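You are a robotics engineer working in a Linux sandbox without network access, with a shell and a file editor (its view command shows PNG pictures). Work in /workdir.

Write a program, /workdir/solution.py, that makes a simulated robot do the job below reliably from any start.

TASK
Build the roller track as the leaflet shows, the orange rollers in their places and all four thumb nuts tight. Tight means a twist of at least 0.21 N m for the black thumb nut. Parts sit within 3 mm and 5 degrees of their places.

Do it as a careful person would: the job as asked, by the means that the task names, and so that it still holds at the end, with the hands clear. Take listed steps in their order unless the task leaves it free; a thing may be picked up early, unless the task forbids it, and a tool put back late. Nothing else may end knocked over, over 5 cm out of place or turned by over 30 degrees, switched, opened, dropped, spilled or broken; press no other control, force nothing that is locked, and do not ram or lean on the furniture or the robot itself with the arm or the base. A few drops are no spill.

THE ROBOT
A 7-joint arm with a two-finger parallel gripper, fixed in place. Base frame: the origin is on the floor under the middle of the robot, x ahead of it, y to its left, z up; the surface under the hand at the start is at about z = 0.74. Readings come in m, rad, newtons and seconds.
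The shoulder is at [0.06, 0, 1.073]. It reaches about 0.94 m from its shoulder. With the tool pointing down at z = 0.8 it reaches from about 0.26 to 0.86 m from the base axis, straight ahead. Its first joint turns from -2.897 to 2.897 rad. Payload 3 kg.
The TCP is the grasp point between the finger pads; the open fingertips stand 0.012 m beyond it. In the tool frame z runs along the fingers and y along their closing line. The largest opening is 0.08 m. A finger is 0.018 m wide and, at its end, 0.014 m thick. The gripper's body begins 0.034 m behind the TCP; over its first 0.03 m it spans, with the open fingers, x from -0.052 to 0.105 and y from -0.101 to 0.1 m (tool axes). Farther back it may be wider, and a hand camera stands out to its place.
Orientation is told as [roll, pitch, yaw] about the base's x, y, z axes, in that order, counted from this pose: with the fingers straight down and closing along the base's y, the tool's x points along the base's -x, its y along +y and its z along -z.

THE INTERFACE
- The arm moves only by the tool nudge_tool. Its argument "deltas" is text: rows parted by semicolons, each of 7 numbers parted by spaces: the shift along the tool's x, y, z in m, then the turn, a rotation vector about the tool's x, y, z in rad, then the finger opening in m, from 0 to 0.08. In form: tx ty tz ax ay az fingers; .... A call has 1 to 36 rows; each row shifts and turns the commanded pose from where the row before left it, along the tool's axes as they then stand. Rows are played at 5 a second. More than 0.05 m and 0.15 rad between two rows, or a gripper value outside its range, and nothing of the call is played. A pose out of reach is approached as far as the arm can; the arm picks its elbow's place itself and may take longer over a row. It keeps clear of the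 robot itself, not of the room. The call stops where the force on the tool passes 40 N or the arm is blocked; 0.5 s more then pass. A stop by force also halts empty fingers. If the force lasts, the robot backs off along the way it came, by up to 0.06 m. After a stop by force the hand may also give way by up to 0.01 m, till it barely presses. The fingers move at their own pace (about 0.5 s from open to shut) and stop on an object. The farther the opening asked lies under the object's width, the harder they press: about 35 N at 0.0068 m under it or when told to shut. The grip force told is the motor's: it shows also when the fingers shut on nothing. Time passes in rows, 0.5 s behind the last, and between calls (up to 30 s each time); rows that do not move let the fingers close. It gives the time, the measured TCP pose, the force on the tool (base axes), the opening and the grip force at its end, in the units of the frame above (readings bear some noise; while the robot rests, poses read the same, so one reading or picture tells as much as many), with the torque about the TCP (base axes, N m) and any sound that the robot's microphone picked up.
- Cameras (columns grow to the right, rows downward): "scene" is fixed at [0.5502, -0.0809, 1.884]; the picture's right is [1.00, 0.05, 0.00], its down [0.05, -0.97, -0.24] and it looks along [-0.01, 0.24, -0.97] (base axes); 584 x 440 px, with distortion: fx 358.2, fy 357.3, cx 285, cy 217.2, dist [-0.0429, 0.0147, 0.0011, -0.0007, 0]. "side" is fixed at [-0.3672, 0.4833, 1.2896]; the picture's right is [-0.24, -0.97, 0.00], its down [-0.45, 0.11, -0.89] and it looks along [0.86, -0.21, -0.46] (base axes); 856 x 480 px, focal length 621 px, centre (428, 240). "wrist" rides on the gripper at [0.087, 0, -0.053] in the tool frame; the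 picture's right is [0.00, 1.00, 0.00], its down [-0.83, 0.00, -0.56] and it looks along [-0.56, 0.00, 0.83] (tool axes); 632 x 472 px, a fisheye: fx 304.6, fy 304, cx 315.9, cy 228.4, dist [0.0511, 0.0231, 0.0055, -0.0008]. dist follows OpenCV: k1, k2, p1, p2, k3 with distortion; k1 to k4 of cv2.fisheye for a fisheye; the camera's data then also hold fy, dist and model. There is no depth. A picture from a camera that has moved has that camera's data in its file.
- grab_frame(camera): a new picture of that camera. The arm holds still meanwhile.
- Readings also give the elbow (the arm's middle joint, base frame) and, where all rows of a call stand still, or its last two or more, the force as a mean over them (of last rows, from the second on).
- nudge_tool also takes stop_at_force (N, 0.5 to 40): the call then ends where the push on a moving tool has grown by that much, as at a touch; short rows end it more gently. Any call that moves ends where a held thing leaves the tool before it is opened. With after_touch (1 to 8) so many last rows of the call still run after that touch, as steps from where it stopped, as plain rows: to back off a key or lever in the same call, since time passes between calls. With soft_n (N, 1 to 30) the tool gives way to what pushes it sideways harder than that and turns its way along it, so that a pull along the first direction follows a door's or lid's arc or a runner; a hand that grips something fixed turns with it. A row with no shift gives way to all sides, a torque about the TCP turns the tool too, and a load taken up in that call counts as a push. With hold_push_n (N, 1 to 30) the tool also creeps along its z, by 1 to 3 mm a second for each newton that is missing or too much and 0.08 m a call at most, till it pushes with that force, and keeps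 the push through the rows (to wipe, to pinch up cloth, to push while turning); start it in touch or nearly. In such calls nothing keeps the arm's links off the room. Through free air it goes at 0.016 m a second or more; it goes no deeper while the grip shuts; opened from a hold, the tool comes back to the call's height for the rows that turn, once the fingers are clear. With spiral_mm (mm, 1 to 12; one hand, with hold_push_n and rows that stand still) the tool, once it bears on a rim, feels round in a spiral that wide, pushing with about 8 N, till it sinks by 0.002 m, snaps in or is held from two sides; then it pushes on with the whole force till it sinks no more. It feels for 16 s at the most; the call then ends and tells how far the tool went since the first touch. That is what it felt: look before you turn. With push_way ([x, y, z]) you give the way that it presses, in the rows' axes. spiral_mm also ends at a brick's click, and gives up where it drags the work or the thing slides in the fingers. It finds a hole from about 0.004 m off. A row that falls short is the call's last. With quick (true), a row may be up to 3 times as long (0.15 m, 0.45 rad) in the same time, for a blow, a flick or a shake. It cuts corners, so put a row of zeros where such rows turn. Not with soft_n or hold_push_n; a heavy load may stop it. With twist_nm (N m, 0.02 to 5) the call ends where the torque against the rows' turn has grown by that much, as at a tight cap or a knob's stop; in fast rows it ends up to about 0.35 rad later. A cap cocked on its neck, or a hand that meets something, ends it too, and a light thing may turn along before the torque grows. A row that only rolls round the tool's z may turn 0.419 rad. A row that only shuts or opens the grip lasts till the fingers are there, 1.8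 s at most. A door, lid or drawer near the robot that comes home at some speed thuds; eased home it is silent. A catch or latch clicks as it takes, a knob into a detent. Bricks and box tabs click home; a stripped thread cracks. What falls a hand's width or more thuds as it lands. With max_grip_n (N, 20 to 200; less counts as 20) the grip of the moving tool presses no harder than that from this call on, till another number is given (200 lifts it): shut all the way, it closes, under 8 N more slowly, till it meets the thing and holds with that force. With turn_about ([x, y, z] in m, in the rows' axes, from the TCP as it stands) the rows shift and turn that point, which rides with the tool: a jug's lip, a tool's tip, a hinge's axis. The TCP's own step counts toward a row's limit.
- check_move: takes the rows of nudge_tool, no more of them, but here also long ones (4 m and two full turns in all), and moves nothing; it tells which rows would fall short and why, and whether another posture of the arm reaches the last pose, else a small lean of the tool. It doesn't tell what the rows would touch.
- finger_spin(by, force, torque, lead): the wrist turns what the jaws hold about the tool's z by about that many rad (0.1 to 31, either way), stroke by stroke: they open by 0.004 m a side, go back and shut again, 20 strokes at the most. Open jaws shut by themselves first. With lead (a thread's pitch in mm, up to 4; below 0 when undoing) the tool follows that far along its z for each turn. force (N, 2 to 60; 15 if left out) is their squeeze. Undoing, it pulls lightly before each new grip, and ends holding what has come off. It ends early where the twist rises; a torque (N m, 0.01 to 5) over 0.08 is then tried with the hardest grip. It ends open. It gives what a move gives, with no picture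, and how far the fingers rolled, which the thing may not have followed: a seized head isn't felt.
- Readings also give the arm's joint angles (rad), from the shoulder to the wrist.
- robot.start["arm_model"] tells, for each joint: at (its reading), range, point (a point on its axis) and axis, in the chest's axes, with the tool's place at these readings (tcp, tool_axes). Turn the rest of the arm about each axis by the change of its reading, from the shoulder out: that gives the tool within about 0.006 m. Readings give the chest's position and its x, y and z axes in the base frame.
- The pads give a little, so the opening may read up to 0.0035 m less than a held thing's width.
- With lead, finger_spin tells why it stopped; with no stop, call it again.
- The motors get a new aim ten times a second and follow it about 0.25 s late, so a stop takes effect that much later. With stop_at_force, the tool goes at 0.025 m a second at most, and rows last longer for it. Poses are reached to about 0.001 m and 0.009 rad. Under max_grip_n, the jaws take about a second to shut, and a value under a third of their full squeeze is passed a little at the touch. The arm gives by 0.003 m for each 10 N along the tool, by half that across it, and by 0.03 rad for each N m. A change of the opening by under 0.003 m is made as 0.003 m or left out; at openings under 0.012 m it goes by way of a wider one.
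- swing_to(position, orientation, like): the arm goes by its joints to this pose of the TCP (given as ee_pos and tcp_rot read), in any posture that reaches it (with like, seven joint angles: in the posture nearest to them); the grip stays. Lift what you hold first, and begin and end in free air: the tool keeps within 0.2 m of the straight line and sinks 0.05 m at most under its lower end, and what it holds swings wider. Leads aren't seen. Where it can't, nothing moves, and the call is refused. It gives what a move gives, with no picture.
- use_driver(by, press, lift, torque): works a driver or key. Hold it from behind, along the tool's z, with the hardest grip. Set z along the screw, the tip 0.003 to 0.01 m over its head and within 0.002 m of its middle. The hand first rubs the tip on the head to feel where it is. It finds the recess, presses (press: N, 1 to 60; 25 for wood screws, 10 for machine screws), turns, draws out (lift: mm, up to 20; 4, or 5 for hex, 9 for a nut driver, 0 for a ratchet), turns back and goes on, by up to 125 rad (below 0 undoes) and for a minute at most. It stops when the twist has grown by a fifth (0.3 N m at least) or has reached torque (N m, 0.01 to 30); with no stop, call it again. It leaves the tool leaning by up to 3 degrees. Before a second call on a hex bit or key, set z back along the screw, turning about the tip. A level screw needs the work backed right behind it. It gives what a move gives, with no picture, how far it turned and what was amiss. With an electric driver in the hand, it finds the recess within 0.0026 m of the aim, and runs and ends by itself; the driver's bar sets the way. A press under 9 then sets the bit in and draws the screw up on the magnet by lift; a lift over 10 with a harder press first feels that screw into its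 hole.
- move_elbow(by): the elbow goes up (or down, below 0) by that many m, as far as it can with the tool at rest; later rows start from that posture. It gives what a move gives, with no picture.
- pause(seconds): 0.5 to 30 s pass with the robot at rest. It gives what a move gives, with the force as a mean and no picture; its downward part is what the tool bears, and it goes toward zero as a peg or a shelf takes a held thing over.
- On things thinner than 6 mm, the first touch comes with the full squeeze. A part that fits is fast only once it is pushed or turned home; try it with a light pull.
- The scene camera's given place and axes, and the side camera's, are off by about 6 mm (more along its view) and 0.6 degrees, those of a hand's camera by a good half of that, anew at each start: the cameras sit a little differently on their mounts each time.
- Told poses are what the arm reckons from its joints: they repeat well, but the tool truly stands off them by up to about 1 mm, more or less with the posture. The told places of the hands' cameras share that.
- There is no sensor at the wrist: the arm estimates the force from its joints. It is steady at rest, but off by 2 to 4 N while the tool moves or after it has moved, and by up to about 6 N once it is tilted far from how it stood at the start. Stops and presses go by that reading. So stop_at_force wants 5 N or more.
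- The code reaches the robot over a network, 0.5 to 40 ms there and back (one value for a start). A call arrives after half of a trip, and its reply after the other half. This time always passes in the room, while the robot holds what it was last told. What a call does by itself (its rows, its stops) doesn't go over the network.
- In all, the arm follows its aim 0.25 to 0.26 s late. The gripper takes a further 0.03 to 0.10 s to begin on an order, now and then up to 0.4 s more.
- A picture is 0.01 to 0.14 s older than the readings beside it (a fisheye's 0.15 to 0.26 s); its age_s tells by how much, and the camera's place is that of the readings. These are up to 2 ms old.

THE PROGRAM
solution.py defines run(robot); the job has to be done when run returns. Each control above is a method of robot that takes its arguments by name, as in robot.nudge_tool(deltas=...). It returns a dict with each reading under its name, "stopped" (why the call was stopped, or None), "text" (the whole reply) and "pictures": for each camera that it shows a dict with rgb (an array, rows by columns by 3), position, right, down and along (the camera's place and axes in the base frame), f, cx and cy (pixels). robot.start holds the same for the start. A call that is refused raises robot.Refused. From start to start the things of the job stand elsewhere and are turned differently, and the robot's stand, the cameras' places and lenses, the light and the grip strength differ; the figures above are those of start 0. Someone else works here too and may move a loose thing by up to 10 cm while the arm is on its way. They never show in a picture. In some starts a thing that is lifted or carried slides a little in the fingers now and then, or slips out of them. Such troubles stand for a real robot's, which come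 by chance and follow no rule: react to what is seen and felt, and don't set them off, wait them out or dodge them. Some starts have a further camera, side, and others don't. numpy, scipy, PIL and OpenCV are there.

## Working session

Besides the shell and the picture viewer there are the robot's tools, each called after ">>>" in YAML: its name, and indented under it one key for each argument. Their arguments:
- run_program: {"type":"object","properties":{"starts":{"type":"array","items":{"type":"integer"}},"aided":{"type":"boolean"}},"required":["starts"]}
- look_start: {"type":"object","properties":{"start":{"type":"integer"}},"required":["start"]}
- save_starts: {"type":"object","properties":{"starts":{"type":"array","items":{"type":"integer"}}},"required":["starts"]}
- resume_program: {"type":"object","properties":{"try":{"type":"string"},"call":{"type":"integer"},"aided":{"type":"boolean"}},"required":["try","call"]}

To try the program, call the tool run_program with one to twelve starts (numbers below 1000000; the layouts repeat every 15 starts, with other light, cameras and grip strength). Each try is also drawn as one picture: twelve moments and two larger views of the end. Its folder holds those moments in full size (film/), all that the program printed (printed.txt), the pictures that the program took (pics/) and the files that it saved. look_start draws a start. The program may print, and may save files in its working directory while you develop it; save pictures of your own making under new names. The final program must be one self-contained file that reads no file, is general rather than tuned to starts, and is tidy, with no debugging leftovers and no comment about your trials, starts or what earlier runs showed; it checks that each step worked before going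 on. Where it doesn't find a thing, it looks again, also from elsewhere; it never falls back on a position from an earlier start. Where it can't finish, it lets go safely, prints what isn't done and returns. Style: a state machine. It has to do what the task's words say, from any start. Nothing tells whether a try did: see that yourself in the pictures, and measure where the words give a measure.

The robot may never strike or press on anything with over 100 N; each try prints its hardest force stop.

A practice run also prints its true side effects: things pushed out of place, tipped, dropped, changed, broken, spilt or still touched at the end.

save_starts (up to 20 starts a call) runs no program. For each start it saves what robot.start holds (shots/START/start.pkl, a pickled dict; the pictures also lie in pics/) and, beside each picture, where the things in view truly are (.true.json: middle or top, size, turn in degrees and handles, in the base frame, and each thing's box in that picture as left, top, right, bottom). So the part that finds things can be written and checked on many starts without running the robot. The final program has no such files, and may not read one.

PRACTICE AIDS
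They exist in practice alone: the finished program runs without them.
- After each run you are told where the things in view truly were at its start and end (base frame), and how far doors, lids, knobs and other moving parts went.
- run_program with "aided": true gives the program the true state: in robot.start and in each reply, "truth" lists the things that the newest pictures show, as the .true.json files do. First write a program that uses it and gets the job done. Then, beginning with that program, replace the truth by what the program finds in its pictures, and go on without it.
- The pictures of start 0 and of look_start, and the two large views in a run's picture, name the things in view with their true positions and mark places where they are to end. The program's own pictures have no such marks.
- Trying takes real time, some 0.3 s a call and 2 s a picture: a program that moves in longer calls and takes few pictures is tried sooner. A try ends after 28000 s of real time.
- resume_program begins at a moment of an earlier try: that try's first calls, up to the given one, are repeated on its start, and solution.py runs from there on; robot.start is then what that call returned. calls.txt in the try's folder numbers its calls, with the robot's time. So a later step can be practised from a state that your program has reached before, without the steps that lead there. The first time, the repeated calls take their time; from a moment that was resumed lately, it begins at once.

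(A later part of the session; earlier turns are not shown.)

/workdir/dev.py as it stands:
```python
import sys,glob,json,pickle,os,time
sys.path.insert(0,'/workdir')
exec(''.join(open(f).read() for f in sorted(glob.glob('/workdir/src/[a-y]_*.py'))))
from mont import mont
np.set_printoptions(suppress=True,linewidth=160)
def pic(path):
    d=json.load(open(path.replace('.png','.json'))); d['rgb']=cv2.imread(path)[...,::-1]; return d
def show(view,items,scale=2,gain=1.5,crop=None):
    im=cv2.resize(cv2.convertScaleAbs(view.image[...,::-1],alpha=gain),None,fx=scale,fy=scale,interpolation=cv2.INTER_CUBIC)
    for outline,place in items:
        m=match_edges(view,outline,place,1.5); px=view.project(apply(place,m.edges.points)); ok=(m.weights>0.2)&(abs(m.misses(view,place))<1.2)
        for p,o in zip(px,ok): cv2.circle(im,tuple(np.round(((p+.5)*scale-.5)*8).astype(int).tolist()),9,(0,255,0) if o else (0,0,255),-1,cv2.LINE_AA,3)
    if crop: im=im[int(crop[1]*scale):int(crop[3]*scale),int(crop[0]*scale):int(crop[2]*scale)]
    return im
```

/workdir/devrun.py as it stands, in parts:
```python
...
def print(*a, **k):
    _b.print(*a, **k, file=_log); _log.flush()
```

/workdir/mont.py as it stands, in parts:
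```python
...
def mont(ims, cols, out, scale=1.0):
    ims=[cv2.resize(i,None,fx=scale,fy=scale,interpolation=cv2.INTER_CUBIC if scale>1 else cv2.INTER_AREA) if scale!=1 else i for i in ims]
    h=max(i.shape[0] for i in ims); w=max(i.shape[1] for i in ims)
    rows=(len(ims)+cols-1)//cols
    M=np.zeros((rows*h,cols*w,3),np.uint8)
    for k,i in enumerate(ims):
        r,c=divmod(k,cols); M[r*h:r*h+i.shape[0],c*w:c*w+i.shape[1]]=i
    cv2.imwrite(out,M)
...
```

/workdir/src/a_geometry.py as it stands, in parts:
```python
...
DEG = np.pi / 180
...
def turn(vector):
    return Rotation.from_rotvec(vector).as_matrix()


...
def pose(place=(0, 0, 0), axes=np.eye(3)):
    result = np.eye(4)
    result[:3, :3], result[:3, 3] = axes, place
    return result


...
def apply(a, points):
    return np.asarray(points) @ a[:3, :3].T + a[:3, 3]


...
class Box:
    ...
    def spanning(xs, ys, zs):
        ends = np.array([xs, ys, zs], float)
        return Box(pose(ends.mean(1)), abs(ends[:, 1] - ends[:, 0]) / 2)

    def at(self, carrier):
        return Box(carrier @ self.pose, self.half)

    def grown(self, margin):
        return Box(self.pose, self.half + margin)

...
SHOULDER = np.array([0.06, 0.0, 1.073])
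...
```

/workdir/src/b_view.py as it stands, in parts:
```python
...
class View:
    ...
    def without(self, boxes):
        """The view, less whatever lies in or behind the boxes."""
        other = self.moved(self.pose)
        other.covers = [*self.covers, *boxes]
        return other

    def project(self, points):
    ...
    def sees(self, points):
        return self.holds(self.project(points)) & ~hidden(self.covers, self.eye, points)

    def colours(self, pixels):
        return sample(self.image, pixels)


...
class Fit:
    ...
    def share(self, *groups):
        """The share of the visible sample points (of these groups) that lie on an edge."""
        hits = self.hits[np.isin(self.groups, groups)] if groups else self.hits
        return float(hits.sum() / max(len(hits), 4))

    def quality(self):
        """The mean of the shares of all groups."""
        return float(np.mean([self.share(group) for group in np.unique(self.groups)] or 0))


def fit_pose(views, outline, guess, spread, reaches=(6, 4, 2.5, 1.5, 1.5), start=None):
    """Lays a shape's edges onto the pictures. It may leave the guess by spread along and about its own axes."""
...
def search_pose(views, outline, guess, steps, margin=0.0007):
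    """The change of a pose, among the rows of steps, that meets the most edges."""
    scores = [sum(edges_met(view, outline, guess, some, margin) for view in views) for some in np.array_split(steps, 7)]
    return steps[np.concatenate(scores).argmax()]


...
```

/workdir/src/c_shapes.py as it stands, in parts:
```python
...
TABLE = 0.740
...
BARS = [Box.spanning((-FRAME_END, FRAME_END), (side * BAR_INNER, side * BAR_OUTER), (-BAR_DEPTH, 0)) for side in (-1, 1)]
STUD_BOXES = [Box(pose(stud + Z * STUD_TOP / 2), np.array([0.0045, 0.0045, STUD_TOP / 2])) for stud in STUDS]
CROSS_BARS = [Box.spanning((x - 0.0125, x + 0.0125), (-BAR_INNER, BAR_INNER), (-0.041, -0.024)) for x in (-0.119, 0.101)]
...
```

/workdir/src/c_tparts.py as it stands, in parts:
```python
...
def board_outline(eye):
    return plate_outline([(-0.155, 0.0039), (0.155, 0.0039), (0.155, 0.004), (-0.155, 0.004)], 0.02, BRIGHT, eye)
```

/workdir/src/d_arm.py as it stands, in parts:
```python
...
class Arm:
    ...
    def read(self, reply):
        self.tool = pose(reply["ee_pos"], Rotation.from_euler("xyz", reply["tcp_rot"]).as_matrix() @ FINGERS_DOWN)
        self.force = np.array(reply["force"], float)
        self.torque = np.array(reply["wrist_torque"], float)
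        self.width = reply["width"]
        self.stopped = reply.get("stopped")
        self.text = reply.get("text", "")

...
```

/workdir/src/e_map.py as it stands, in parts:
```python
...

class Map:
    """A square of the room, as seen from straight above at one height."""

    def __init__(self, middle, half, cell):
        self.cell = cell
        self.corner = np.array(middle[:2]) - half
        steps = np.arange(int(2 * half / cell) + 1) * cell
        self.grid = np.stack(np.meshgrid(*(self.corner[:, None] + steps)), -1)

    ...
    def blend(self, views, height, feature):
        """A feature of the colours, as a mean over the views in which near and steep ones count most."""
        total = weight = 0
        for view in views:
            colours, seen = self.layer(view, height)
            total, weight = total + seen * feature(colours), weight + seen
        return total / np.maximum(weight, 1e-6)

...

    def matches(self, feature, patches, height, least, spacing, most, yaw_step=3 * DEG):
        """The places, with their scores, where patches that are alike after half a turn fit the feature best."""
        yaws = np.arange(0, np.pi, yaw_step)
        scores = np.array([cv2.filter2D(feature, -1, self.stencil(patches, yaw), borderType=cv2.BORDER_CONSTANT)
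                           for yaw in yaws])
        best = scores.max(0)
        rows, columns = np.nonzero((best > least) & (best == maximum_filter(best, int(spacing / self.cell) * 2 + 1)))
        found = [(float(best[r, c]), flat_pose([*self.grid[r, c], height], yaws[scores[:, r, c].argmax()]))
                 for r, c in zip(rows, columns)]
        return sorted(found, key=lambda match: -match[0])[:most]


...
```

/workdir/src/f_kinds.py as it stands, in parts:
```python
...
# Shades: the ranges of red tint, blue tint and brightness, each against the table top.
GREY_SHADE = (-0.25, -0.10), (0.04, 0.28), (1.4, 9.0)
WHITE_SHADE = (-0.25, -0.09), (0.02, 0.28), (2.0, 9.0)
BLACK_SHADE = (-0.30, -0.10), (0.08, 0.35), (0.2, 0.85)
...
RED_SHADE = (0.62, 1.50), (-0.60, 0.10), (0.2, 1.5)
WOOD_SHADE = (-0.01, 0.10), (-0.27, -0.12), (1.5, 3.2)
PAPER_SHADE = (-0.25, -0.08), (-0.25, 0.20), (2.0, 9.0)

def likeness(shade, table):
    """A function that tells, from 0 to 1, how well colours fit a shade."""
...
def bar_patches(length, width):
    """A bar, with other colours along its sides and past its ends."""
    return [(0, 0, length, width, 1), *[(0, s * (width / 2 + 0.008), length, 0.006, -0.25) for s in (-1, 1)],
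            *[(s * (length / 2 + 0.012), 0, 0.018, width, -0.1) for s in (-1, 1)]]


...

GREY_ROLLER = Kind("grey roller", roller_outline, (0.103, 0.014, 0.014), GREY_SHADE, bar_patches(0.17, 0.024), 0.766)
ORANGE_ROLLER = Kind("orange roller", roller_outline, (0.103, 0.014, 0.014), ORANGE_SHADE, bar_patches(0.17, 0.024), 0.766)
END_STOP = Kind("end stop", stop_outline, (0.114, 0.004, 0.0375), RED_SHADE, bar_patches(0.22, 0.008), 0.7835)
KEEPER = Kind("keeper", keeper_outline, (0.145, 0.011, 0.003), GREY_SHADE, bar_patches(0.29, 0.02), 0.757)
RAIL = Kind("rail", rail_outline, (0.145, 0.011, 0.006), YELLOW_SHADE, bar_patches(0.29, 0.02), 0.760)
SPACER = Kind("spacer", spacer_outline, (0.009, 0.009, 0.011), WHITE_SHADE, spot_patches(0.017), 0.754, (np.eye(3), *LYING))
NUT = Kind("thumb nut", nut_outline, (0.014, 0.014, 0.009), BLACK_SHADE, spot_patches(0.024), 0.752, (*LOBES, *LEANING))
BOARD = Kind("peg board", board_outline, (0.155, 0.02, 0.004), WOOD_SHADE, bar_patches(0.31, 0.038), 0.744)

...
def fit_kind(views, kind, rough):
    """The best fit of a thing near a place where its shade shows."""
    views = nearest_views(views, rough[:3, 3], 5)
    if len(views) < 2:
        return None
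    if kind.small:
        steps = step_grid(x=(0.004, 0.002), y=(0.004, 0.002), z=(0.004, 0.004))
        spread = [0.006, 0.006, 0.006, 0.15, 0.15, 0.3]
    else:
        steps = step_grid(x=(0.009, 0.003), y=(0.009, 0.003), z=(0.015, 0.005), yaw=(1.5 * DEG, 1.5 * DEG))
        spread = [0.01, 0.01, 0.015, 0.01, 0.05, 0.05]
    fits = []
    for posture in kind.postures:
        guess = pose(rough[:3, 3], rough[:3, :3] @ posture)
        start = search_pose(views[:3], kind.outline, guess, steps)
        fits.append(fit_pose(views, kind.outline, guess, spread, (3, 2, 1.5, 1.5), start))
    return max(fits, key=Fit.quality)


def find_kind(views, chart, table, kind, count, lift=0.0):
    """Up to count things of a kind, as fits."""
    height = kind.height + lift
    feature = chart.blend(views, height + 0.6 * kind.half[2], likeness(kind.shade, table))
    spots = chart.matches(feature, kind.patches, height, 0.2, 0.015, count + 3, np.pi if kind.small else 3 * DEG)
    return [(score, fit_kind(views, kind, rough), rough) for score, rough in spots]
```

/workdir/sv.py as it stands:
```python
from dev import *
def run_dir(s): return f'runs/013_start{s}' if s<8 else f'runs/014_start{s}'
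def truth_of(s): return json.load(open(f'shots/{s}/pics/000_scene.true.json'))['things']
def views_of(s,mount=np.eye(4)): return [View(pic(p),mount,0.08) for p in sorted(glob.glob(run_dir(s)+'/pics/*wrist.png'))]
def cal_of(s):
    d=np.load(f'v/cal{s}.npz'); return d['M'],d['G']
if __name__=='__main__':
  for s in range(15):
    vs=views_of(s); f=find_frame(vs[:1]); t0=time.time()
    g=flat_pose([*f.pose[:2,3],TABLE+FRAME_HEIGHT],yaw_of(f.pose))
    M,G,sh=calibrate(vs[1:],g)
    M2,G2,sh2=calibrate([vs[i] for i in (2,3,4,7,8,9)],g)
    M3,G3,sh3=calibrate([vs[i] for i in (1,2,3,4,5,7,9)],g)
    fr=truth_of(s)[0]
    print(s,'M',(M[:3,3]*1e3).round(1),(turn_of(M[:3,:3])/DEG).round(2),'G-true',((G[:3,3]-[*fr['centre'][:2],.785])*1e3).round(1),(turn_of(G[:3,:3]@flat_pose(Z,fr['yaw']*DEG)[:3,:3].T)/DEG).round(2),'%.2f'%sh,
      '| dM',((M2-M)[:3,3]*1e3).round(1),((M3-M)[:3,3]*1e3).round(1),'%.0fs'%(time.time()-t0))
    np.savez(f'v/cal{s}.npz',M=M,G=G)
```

View /workdir/v/a.png

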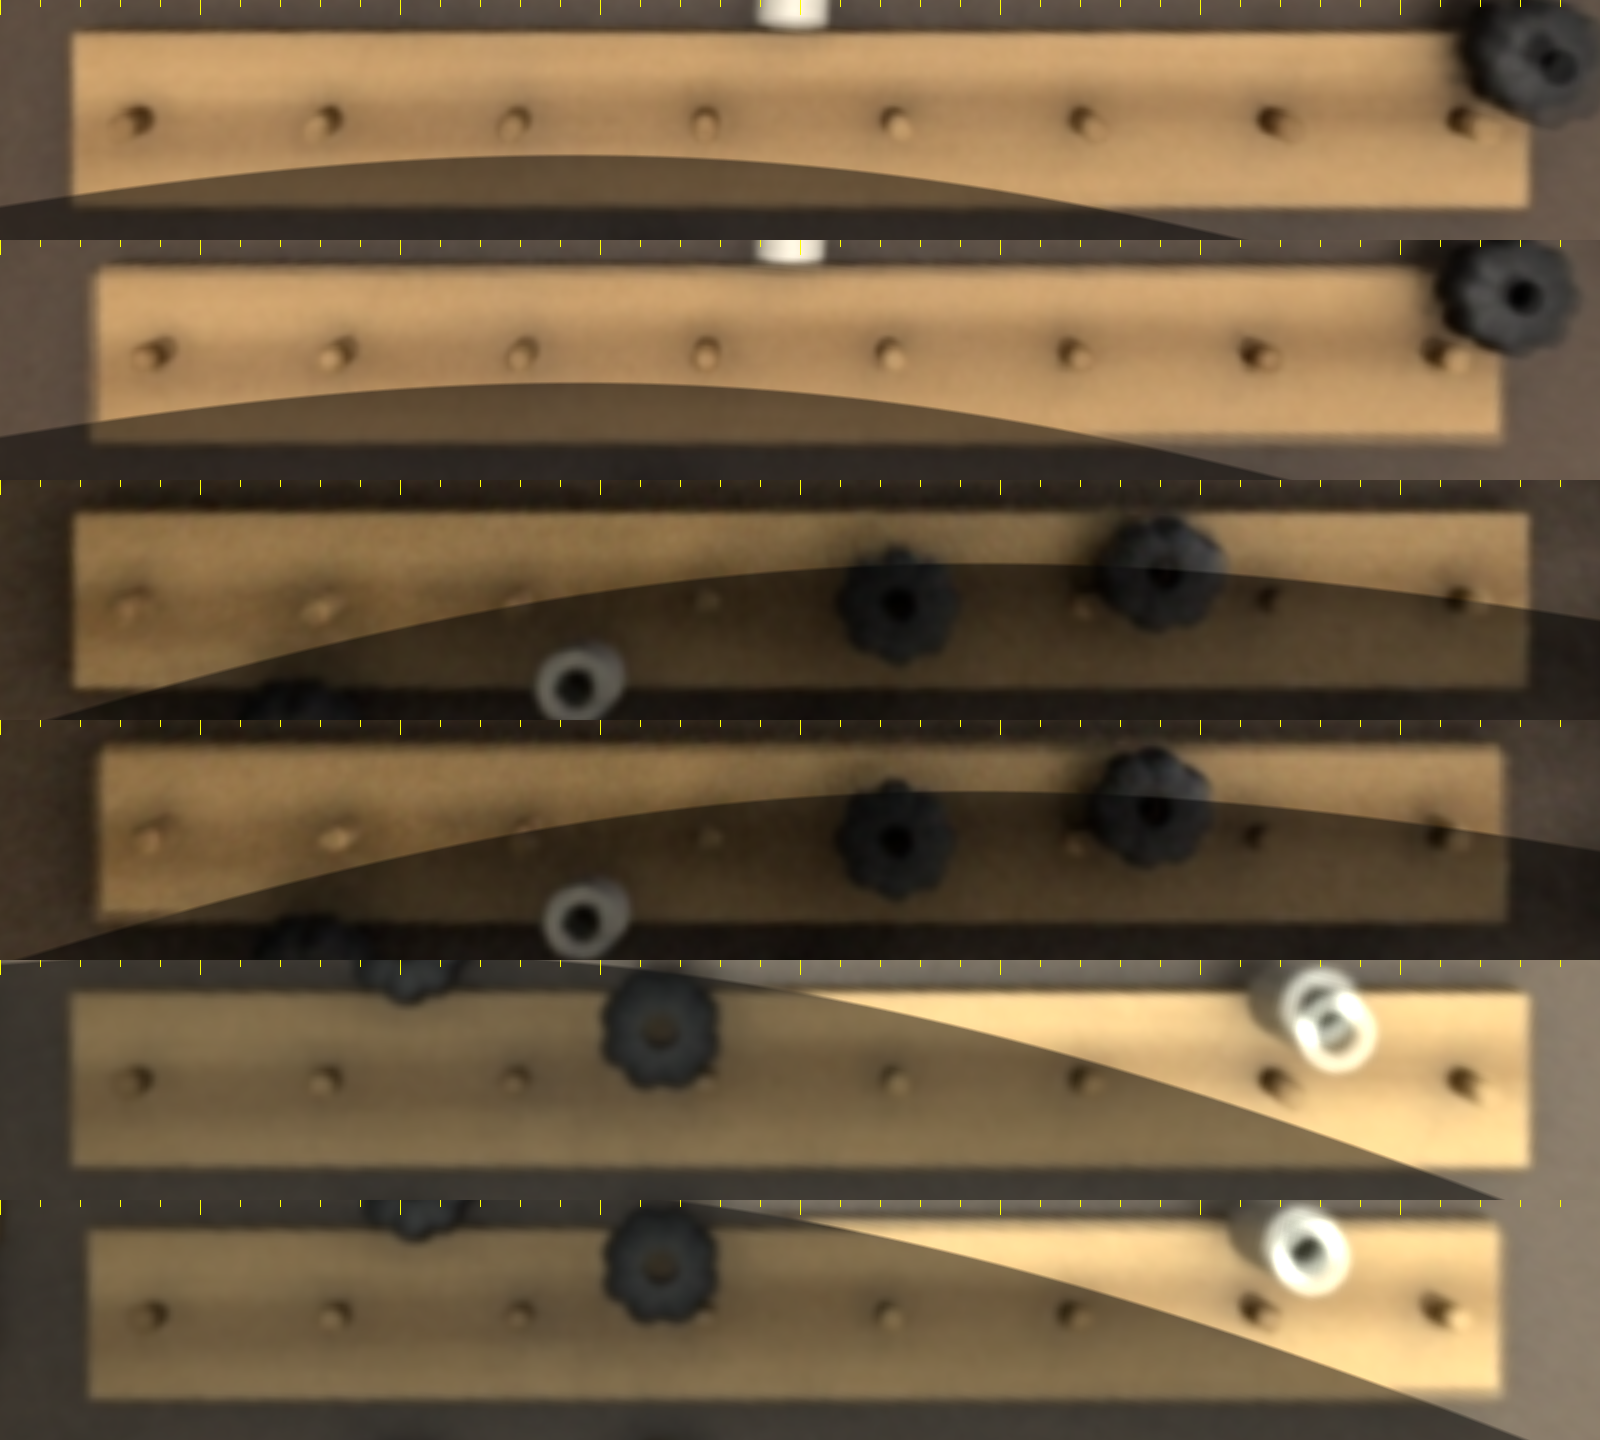

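```bash
cd /workdir && python - <<'E'
s=open('src/c_tparts.py').read()
s=s.replace("[(-0.155, 0.0039), (0.155, 0.0039), (0.155, 0.004), (-0.155, 0.004)], 0.02,","[(-0.182, 0.0039), (0.182, 0.0039), (0.182, 0.004), (-0.182, 0.004)], 0.022,")
open('src/c_tparts.py','w').write(s)
s=open('src/f_kinds.py').read()
s=s.replace("(0.155, 0.02, 0.004), WOOD_SHADE, bar_patches(0.31, 0.038)","(0.182, 0.022, 0.004), WOOD_SHADE, bar_patches(0.364, 0.042)")
s=s.replace("PAPER_SHADE =","TABLE_SHADE = (-0.03, 0.04), (-0.04, 0.04), (0.5, 1.5)\nPAPER_SHADE =")
s=s[:s.index('def find_kind')]+'''class Survey:
    """Pictures of the table from several places, and what can be found in them."""

    def __init__(self, views, middle, table):
        self.views = views
        self.table = table
        self.chart = Map(middle, 0.75, 0.003)
        bare = cv2.erode((self.shown(TABLE_SHADE, TABLE) > 0.7).astype(np.uint8), np.ones((3, 3)))
        outlines = cv2.findContours(bare, cv2.RETR_EXTERNAL, cv2.CHAIN_APPROX_SIMPLE)[0]
        hull = cv2.convexHull(np.concatenate([line for line in outlines if cv2.contourArea(line) > 200]))
        self.top = cv2.dilate(cv2.fillConvexPoly(np.zeros(bare.shape, np.float32), hull, 1), np.ones((11, 11)))

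    def shown(self, shade, height):
        return self.chart.blend(self.views, height, likeness(shade, self.table))

    def leave_out(self, boxes):
        self.views = [view.without(boxes) for view in self.views]

    def find(self, kind, count, lift=0.0):
        """The poses of up to count things of a kind."""
        height = kind.height + lift
        feature = self.shown(kind.shade, height + 0.6 * kind.half[2]) * self.top
        spots = self.chart.matches(feature, kind.patches, height, 0.2, 0.015, count + 3, np.pi if kind.small else 3 * DEG)
        return [(score, fit_kind(self.views, kind, rough), rough) for score, rough in spots]
'''
open('src/f_kinds.py','w').write(s)
E
cat > t15.py <<'E'
from sv import *
names={'grey roller':'grey track','orange roller':'orange','end stop':'red end','keeper':'axle keeper','rail':'yellow','spacer':'white spacer','thumb nut':'nut','peg board':'zz'}
for s in map(int,sys.argv[1:]):
    M,G=cal_of(s); vs=views_of(s,M)
    P=apply(G,[[x,y,-.045] for x in (-.07,-.03,0.01,.05) for y in (-.05,0,.05)])
    tab=np.median(np.concatenate([v.colours(v.project(P)[None])[0][v.sees(P)] for v in vs]),0)
    S=Survey(vs,G[:3,3],tab); S.leave_out([b.grown(.002).at(G) for b in BARS+STUD_BOXES+CROSS_BARS])
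    print('==',s)
    for kind,n in ((END_STOP,1),(RAIL,2),(ORANGE_ROLLER,2),(KEEPER,2),(GREY_ROLLER,5),(BOARD,1),(SPACER,4),(NUT,4)):
        t0=time.time(); r=[x for x in S.find(kind,n) if x[1]]; T=[np.array(t['centre']) for t in truth_of(s) if names[kind.name] in t['name']]
        r.sort(key=lambda x:-x[1].quality()); good=[x[1] for x in r[:n]]
        err=[np.round(min([np.linalg.norm(f.pose[:3,3]-t) for f in good])*1e3,1) for t in T]
        print('  ',kind.name[:6],' '.join('%.0f/%.0f'%(x[0]*100,x[1].quality()*100) for x in r[:n]),'|',' '.join('%.0f/%.0f'%(x[0]*100,x[1].quality()*100) for x in r[n:]),'err',max(err) if err else '',
            [(round(f.pose[2,3]*1e3),round(np.arccos(min(1,f.pose[2,2]))/DEG)) for f in good] if kind.small else '')
        if kind is not BOARD: S.leave_out([Box(f.pose,np.array(kind.half)) for f in good])
E
export OMP_NUM_THREADS=1; (python t15.py 0 1 2 3 4 5 6 7 > v/o1.txt &  python t15.py 8 9 10 11 12 13 14 > v/o2.txt; wait); cat v/o1.txt v/o2.txt
```

```text
== 0
   end st 72/89 |  err 1.7 
   rail 90/92 89/87 |  err 1.7 
   orange 78/89 76/85 |  err 1.2 
   keeper 84/98 82/95 | 79/23 71/21 75/20 err 1.2 
   grey r 76/95 86/89 92/88 93/86 71/27 | 72/26 72/24 72/20 err 44.3 
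   peg bo 92/88 | 26/29 20/18 err  
   spacer 60/93 57/91 60/90 79/86 | 58/54 61/44 err 1.4 [(751, 1), (751, 1), (751, 1), (750, 84)]
   thumb  73/99 78/99 80/98 52/96 | 27/58 25/47 21/28 err  [(749, 2), (748, 1), (749, 3), (756, 3)]
== 1
   end st 66/92 |  err 0.3 
   rail 87/96 85/94 |  err 1.1 
   orange 79/92 79/86 | 21/41 err 0.5 
   keeper 89/94 83/93 | 67/52 72/48 78/21 err 0.8 
   grey r 75/92 92/87 84/86 94/85 86/84 | 72/31 71/30 75/25 err 0.9 
   peg bo 96/98 | 21/20 err  
   spacer 64/90 63/90 63/88 75/80 | 66/76 63/33 err 0.9 [(751, 0), (751, 1), (751, 1), (750, 86)]
   thumb  74/97 71/96 62/95 66/94 |  err  [(749, 3), (750, 12), (749, 2), (749, 3)]
== 2
   end st 70/89 |  err 2.0 
   rail 84/87 90/86 |  err 2.3 
   orange 87/89 81/85 | 21/43 err 0.8 
   keeper 91/91 93/88 | 66/45 err 0.9 
   grey r 93/86 91/84 87/81 93/80 92/78 | 59/40 58/37 61/24 err 1.5 
   peg bo 89/88 | 29/34 29/34 29/33 err  
   spacer 78/80 64/78 62/77 68/77 | 63/53 59/43 57/42 err 1.1 [(750, 93), (751, 1), (752, 1), (752, 1)]
   thumb  76/92 76/91 68/90 78/89 | 27/30 35/30 32/29 err  [(748, 2), (749, 3), (756, 2), (748, 4)]
== 3
   end st 62/93 | 66/92 24/17 err 0.9 
   rail 83/98 85/96 |  err 1.6 
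   orange 78/98 70/90 |  err 0.8 
   keeper 92/98 79/92 | 70/53 65/45 65/34 err 0.6 
   grey r 94/96 92/89 92/89 94/85 94/84 | 58/55 60/46 62/30 err 1.4 
   peg bo 76/90 | 57/63 42/56 48/47 err  
   spacer 65/89 64/86 62/52 58/46 | 56/45 57/44 59/33 err 218.8 [(751, 1), (751, 1), (755, 88), (751, 88)]
   thumb  57/100 56/100 72/99 70/95 |  err  [(756, 3), (756, 4), (748, 4), (748, 3)]
== 4
   end st 86/86 |  err 1.6 
   rail 90/90 88/89 |  err 1.5 
   orange 76/88 77/81 |  err 1.7 
   keeper 92/95 83/90 | 67/46 65/17 err 0.9 
   grey r 85/87 86/83 77/82 93/80 94/74 | 61/35 err 4.2 
   peg bo 96/97 | 22/15 22/8 22/7 err  
   spacer 62/88 66/84 64/80 68/79 | 59/50 60/41 err 1.4 [(752, 1), (752, 0), (752, 1), (752, 1)]
   thumb  62/100 79/98 72/96 80/93 | 38/25 32/23 27/17 err  [(749, 3), (749, 4), (749, 3), (750, 15)]
== 5
== 8
   end st 78/91 |  err 0.8 
   rail 85/90 88/88 |  err 1.7 
   orange 67/93 70/90 |  err 1.7 
   keeper 86/99 89/98 | 65/46 71/28 err 1.3 
   grey r 93/94 93/90 95/84 93/79 90/73 | 65/43 74/39 err 2.8 
   peg bo 81/96 | 72/63 39/47 30/47 err  
   spacer 64/91 56/54 61/47 56/44 | 55/26 err 191.8 [(751, 0), (759, 87), (755, 6), (756, 90)]
   thumb  66/100 55/99 56/96 74/95 | 23/41 29/36 22/31 err  [(749, 3), (756, 1), (748, 1), (748, 2)]
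== 9
   end st 72/93 |  err 1.7 
   rail 92/93 89/86 |  err 2.0 
   orange 81/91 82/85 | 20/44 err 1.3 
   keeper 93/97 87/92 | 67/39 80/24 63/24 err 1.7 
   grey r 77/95 93/88 92/81 88/80 69/76 | 74/31 74/28 71/28 err 1.6 
   peg bo 88/96 | 48/43 41/27 37/6 err  
   spacer 66/90 62/83 66/82 59/55 | 61/43 57/41 err 64.1 [(751, 1), (751, 0), (751, 1), (752, 82)]
   thumb  60/98 75/97 70/97 67/94 | 44/38 30/33 30/30 err  [(756, 5), (749, 6), (748, 4), (748, 5)]
== 10
   end st 72/88 |  err 1.3 
   rail 92/95 90/93 |  err 1.7 
   orange 79/94 73/80 |  err 1.1 
   keeper 85/96 78/92 | 66/44 79/24 err 1.3 
   grey r 90/88 93/84 94/84 93/75 92/61 | 72/37 76/30 err 3.7 
   peg bo 93/97 | 20/15 err  
   spacer 65/93 63/91 61/85 81/71 | 62/50 71/20 err 1.6 [(751, 1), (752, 0), (752, 1), (751, 90)]
   thumb  84/100 72/100 85/100 67/98 | 26/51 err  [(748, 4), (748, 2), (749, 2), (749, 3)]
== 11
   end st 72/91 |  err 0.5 
   rail 80/86 83/83 |  err 1.7 
   orange 79/86 83/77 | 21/47 err 1.1 
   keeper 88/93 84/91 | 67/46 68/38 63/20 err 0.6 
   grey r 94/87 89/84 93/83 84/81 80/77 | 65/43 61/36 62/28 err 1.6 
   peg bo 90/96 | 59/56 25/28 21/24 err  
   spacer 60/77 60/77 60/75 68/56 | 58/47 57/40 58/39 err 43.3 [(751, 1), (752, 0), (752, 1), (756, 99)]
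   thumb  75/98 82/95 82/93 79/93 | 41/43 33/31 37/24 err  [(749, 2), (752, 47), (748, 3), (749, 5)]
== 12
   end st 71/91 |  err 1.4 
   rail 95/86 86/82 |  err 1.4 
   orange 87/75 85/72 | 22/42 21/42 err 1.3 
   keeper 95/83 90/77 | 65/40 64/27 err 0.9 
   grey r 91/84 87/84 94/82 89/77 93/67 | 62/27 60/23 err 5.9 
   peg bo 84/95 | 74/50 22/30 22/21 err  
   spacer 76/81 69/77 63/77 67/73 | 52/39 60/38 54/29 err 1.0 [(752, 1), (752, 1), (752, 2), (752, 2)]
   thumb  57/92 82/90 83/87 75/87 | 21/25 24/14 err  [(756, 6), (749, 15), (751, 49), (753, 49)]
== 13
   end st 74/86 |  err 1.0 
   rail 93/94 86/93 |  err 1.8 
   orange 73/89 73/79 |  err 1.7 
   keeper 76/94 66/93 | 66/42 62/29 62/26 err 1.5 
   grey r 93/91 89/86 91/83 94/76 95/75 | 67/49 62/37 err 2.8 
   peg bo 92/97 |  err  
   spacer 60/87 63/85 65/84 62/79 | 61/49 59/32 err 1.7 [(752, 0), (752, 1), (752, 1), (752, 1)]
   thumb  47/98 68/96 74/95 75/95 | 31/43 30/21 err  [(757, 3), (749, 6), (749, 2), (749, 4)]
== 14
   end st 69/91 |  err 0.9 
   rail 88/89 86/86 |  err 1.3 
   orange 80/92 72/89 |  err 1.2 
   keeper 90/96 92/90 | 66/50 68/39 64/29 err 0.5 
   grey r 91/91 88/89 93/75 94/72 91/61 | 64/28 61/23 err 6.5 
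   peg bo 95/96 | 21/56 35/42 27/32 err  
   spacer 59/92 68/90 66/89 67/88 | 60/49 63/44 err 0.8 [(759, 1), (751, 1), (751, 0), (751, 1)]
   thumb  63/100 65/99 55/96 71/95 | 47/23 20/20 err  [(748, 4), (748, 4), (749, 2), (749, 11)]Traceback (most recent call last):
  File "/workdir/t15.py", line 12, in <module>
    err=[np.round(min([np.linalg.norm(f.pose[:3,3]-t) for f in good])*1e3,1) for t in T]
                  ~~~^^^^^^^^^^^^^^^^^^^^^^^^^^^^^^^^^^^^^^^^^^^^^^^^
ValueError: min() iterable argument is empty
```

```bash
cd /workdir && cat >> src/f_kinds.py <<'E'

    def find_leaflet(self, frame):
        """The sheet that leans behind the frame, as a box, or None."""
        across = frame[:3, 1] * np.sign(frame[:3, 1] @ (frame[:3, 3] - SHOULDER))
        paper = self.shown(PAPER_SHADE, TABLE + 0.005) * self.top
        patches = [(0, 0.02, 0.42, 0.03, 1), (0, -0.01, 0.42, 0.016, -0.7), *[(x, 0.02, 0.03, 0.03, -0.15) for x in (-0.23, 0.23)]]
        yaws = np.arctan2(-across[0], across[1]) + np.arange(-44, 45, 2) * DEG
        for _, rough in self.chart.matches(paper, patches, TABLE, 0.4, 0.1, 3, yaws):
            fit = fit_pose(self.views, leaflet_outline, rough @ pose(axes=turn(-X * 30 * DEG)),
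                           [0.02, 0.02, 0.01, 0.1, 0.001, 0.05], (14, 10, 6, 4, 2, 1.5))
            if fit.share() > 0.4:
                return Box.spanning((-0.212, 0.212), (-0.001, 0.01), (-0.008, 0.31)).at(fit.pose)
        return None
E
python - <<'E'
s=open('/workdir/src/e_map.py').read()
s=s.replace("most, yaw_step=3 * DEG):","most, yaws=np.arange(0, 180, 3) * DEG):")
s=s.replace('''        """The places, with their scores, where patches that are alike after half a turn fit the feature best."""
        yaws = np.arange(0, np.pi, yaw_step)
''','''        """The poses, with their scores, at which the patches fit the feature best."""
''')
open('/workdir/src/e_map.py','w').write(s)
s=open('/workdir/src/f_kinds.py').read()
s=s.replace("0.2, 0.015, count + 3, np.pi if kind.small else 3 * DEG)","0.3, 0.015, count + 3, *[[0.0]] * kind.small)")
s=s.replace('''        start = search_pose(views[:3], kind.outline, guess, steps)
        fits.append(fit_pose(views, kind.outline, guess, spread, (3, 2, 1.5, 1.5), start))
''','''        for start in (None, search_pose(views[:3], kind.outline, guess, steps)):
            fits.append(fit_pose(views, kind.outline, guess, spread, (4, 2.5, 1.5, 1.5), start))
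''')
open('/workdir/src/f_kinds.py','w').write(s)
s=open('/workdir/t15.py').read()
s=s.replace("    print('==',s)","    L=S.find_leaflet(G); S.leave_out([L]); print('==',s,L.pose[:3,3].round(3))")
s=s.replace("        err=[","        if not good: print('NONE',kind.name); continue\n        err=[")
open('/workdir/t15.py','w').write(s)
E
export OMP_NUM_THREADS=1; (python t15.py 0 3 5 6 7 > v/o1.txt &  python t15.py 8 9 11 12 14 > v/o2.txt; wait); cat v/o1.txt v/o2.txt | grep -v 'rail\|orange\|peg bo'
```

```text
== 0 [0.84  0.458 0.875]
   end st 72/89 |  err 1.7 
   keeper 84/98 82/96 | 71/24 79/22 75/20 err 1.2 
   grey r 76/95 86/89 92/88 93/86 72/33 | 72/33 72/29 71/27 err 44.3 
   spacer 60/94 57/91 60/90 79/82 | 66/54 52/31 err 1.1 [(751, 1), (751, 1), (751, 1), (750, 87)]
   thumb  73/99 78/99 80/98 52/96 |  err  [(749, 2), (748, 1), (749, 3), (756, 2)]
== 3 [0.762 0.613 0.875]
   end st 62/93 | 66/92 err 0.9 
   keeper 92/98 79/92 | 70/53 65/38 65/20 err 0.6 
   grey r 94/96 92/89 92/89 94/85 94/85 | 60/36 67/33 62/30 err 1.4 
   spacer 65/89 48/89 52/89 64/87 | 50/58 59/51 50/41 err 0.5 [(751, 1), (759, 1), (759, 1), (751, 1)]
   thumb  57/100 56/100 72/99 70/96 |  err  [(756, 0), (756, 2), (748, 3), (748, 3)]
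== 8 [0.56  0.659 0.875]
   end st 78/91 |  err 0.8 
   keeper 86/99 89/98 | 71/28 64/18 err 1.3 
   grey r 93/94 93/90 95/84 90/84 93/80 | 74/39 64/31 err 2.7 
   spacer 51/93 64/91 72/65 51/33 |  err 186.5 [(751, 1), (751, 0), (757, 97), (743, 81)]
   thumb  66/100 55/99 56/96 74/95 |  err  [(749, 2), (756, 1), (748, 1), (748, 2)]
== 9 [0.803 0.51  0.875]
   end st 72/93 |  err 1.7 
   keeper 93/97 87/92 | 58/35 80/25 63/23 err 1.7 
   grey r 77/95 93/88 92/81 88/81 69/76 | 74/31 71/29 74/28 err 1.6 
   spacer 53/90 66/90 66/82 62/82 | 53/29 err 1.2 [(759, 0), (751, 1), (751, 1), (751, 0)]
   thumb  60/98 75/97 70/97 67/94 | 30/46 44/38 30/30 err  [(756, 5), (749, 6), (748, 2), (748, 2)]
== 11 [0.725 0.622 0.875]
   end st 72/92 |  err 0.5 
   keeper 88/94 84/91 | 68/38 65/21 63/19 err 0.6 
   grey r 94/87 89/84 93/82 84/81 80/77 | 65/41 62/28 63/26 err 1.6 
   spacer 42/79 60/78 60/76 60/75 | 37/44 52/41 58/39 err 1.3 [(760, 0), (751, 1), (752, 0), (752, 1)]
   thumb  75/98 82/95 79/95 82/93 | 41/45 33/31 37/24 err  [(749, 2), (752, 44), (749, 3), (748, 4)]
== 12 [0.772 0.547 0.874]
   end st 71/92 |  err 1.4 
   keeper 95/83 90/76 | 59/27 60/26 err 0.9 
   grey r 91/85 87/84 94/82 89/77 93/77 | 57/40 62/27 err 2.6 
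   spacer 76/81 69/79 63/78 67/74 | 40/38 38/30 err 1.0 [(752, 1), (752, 1), (752, 2), (752, 2)]
   thumb  57/92 82/90 75/88 83/88 |  err  [(756, 6), (749, 14), (753, 49), (751, 49)]
== 14 [0.729 0.555 0.874]
   end st 69/91 |  err 0.9 
   keeper 90/96 92/90 | 68/39 64/29 62/29 err 0.5 
   grey r 91/91 88/89 91/88 94/75 93/74 | 62/28 64/28 err 4.1 
   spacer 59/92 68/90 66/88 67/88 | 55/57 err 0.8 [(759, 1), (751, 1), (751, 0), (751, 1)]
   thumb  63/100 65/99 55/96 71/95 | 47/21 err  [(749, 2), (748, 4), (749, 2), (749, 13)]Traceback (most recent call last):
  File "/workdir/t15.py", line 8, in <module>
    L=S.find_leaflet(G); S.leave_out([L]); print('==',s,L.pose[:3,3].round(3))
                                                        ^^^^^^
AttributeError: 'NoneType' object has no attribute 'pose'
```

```bash
cd /workdir && cat > t17.py <<'E'
from sv import *
ims=[]
for s in (0,5,8):
    M,G=cal_of(s); vs=views_of(s,M)
    P=apply(G,[[x,y,-.045] for x in (-.07,-.03,0.01,.05) for y in (-.05,0,.05)])
    tab=np.median(np.concatenate([v.colours(v.project(P)[None])[0][v.sees(P)] for v in vs]),0); print(tab)
    S=Survey(vs,G[:3,3],tab); 
    rgb=np.dstack([S.chart.blend(vs,0.76,lambda c:c[...,k]) for k in (2,1,0)]); ims.append(cv2.convertScaleAbs(rgb,alpha=1.5))
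    ims.append(np.dstack([S.shown(TABLE_SHADE,TABLE)*255,S.top*90,S.top*0]).astype(np.uint8))
    S.leave_out([b.grown(.002).at(G) for b in BARS+STUD_BOXES+CROSS_BARS]); L=S.find_leaflet(G)
    if L: S.leave_out([L])
    ims.append(np.dstack([S.shown(GREY_SHADE,.77)*255,S.shown(WHITE_SHADE,.76)*255,S.top*90]).astype(np.uint8))
mont(ims,3,'v/a.png')
E
python t17.py
```

```text
[60.905273 49.50603  40.362988]
[43.62967  35.36856  27.665943]
[60.474113 52.242363 41.779682]
```

View /workdir/v/a.png

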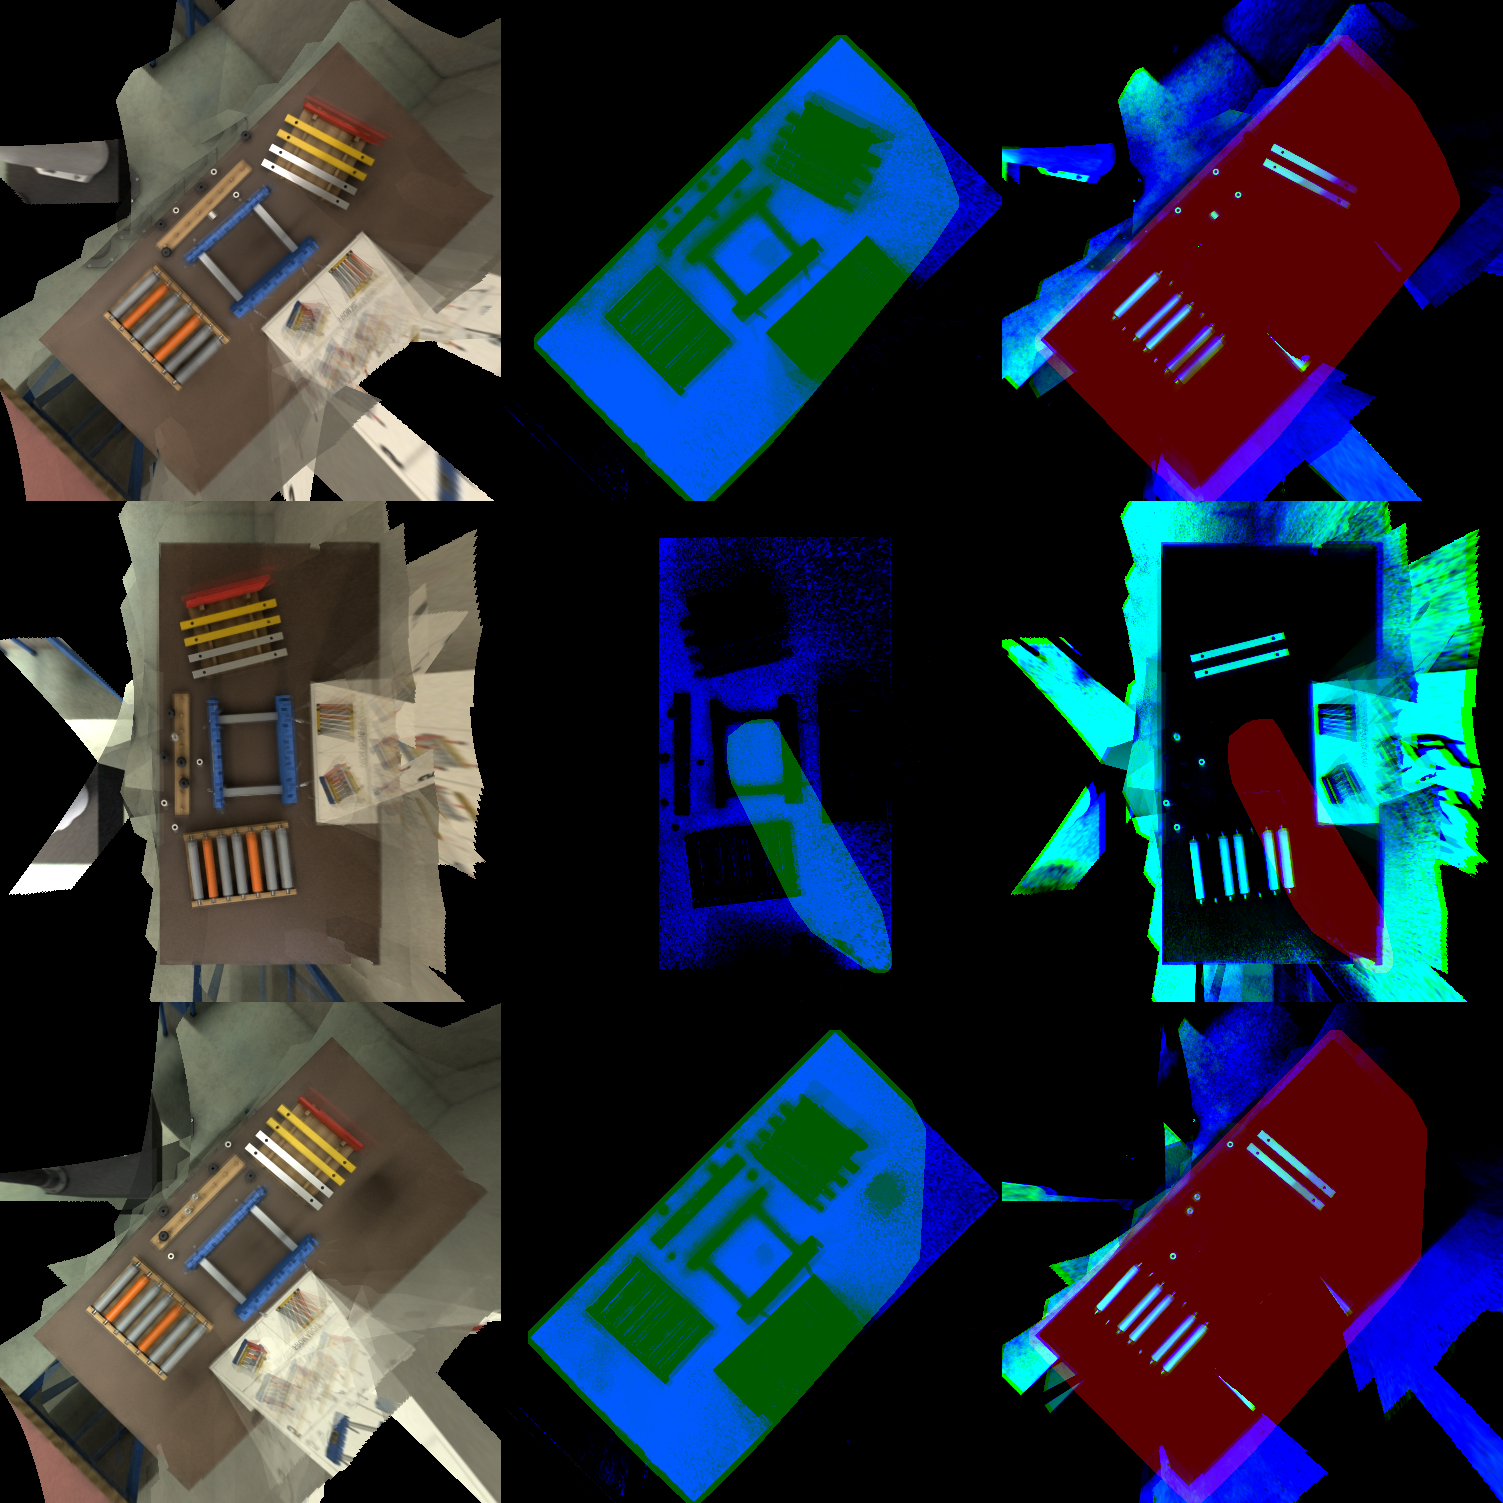

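```bash
cd /workdir && python - <<'E'
s=open('/workdir/src/e_map.py').read()
s=s.replace("def matches(self, feature, patches, height, least, spacing, most, yaws=np.arange(0, 180, 3) * DEG):","def matches(self, feature, patches, height, least, spacing, most, yaws=HALF_TURN, within=1):")
s=s.replace("best = scores.max(0)","best = scores.max(0) * within")
s=s.replace("class Map:",'HALF_TURN = np.arange(0, 180, 3) * DEG\n\n\nclass Map:')
open('/workdir/src/e_map.py','w').write(s)
s=open('/workdir/src/f_kinds.py').read()
s=s.replace("GREY_SHADE = (-0.25, -0.10), (0.04, 0.28), (1.4, 9.0)","GREY_SHADE = (-0.30, -0.06), (0.00, 0.32), (1.4, 9.0)")
s=s.replace("WHITE_SHADE = (-0.25, -0.09), (0.02, 0.28), (2.0, 9.0)","WHITE_SHADE = (-0.30, -0.05), (-0.02, 0.32), (1.8, 9.0)")
s=s.replace("TABLE_SHADE = (-0.03, 0.04), (-0.04, 0.04), (0.5, 1.5)","TABLE_SHADE = (-0.06, 0.15), (-0.15, 0.08), (0.35, 1.7)")
s=s.replace("WOOD_SHADE = (-0.01, 0.10), (-0.27, -0.12), (1.5, 3.2)","WOOD_SHADE = (-0.02, 0.15), (-0.35, -0.12), (1.4, 3.5)")
s=s.replace("0.006, -0.25)","0.006, -0.35)")
s=s.replace("np.ones((11, 11))","np.ones((3, 3))")
s=s.replace("kind.half[2]) * self.top","kind.half[2])")
s=s.replace("0.3, 0.015, count + 3, *[[0.0]] * kind.small)","0.25, 0.015, count + 4, [0.0] if kind.small else HALF_TURN,\n                                   self.top)")
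s=s.replace("TABLE + 0.005) * self.top","TABLE + 0.005)").replace("0.4, 0.1, 3, yaws)","0.4, 0.1, 3, yaws, self.top)")
open('/workdir/src/f_kinds.py','w').write(s)
E
export OMP_NUM_THREADS=1; (python t15.py 0 3 5 6 7 1 2 > v/o1.txt &  python t15.py 8 9 11 12 14 4 10 13 > v/o2.txt; wait); cat v/o1.txt v/o2.txt | grep -v 'rail\|orange\|keeper\|end st' | cut -c1-170
```

```text
Still running in the background as job /tmp/bash_jobs.1000/da66b4126b4d (pid 3677).
```

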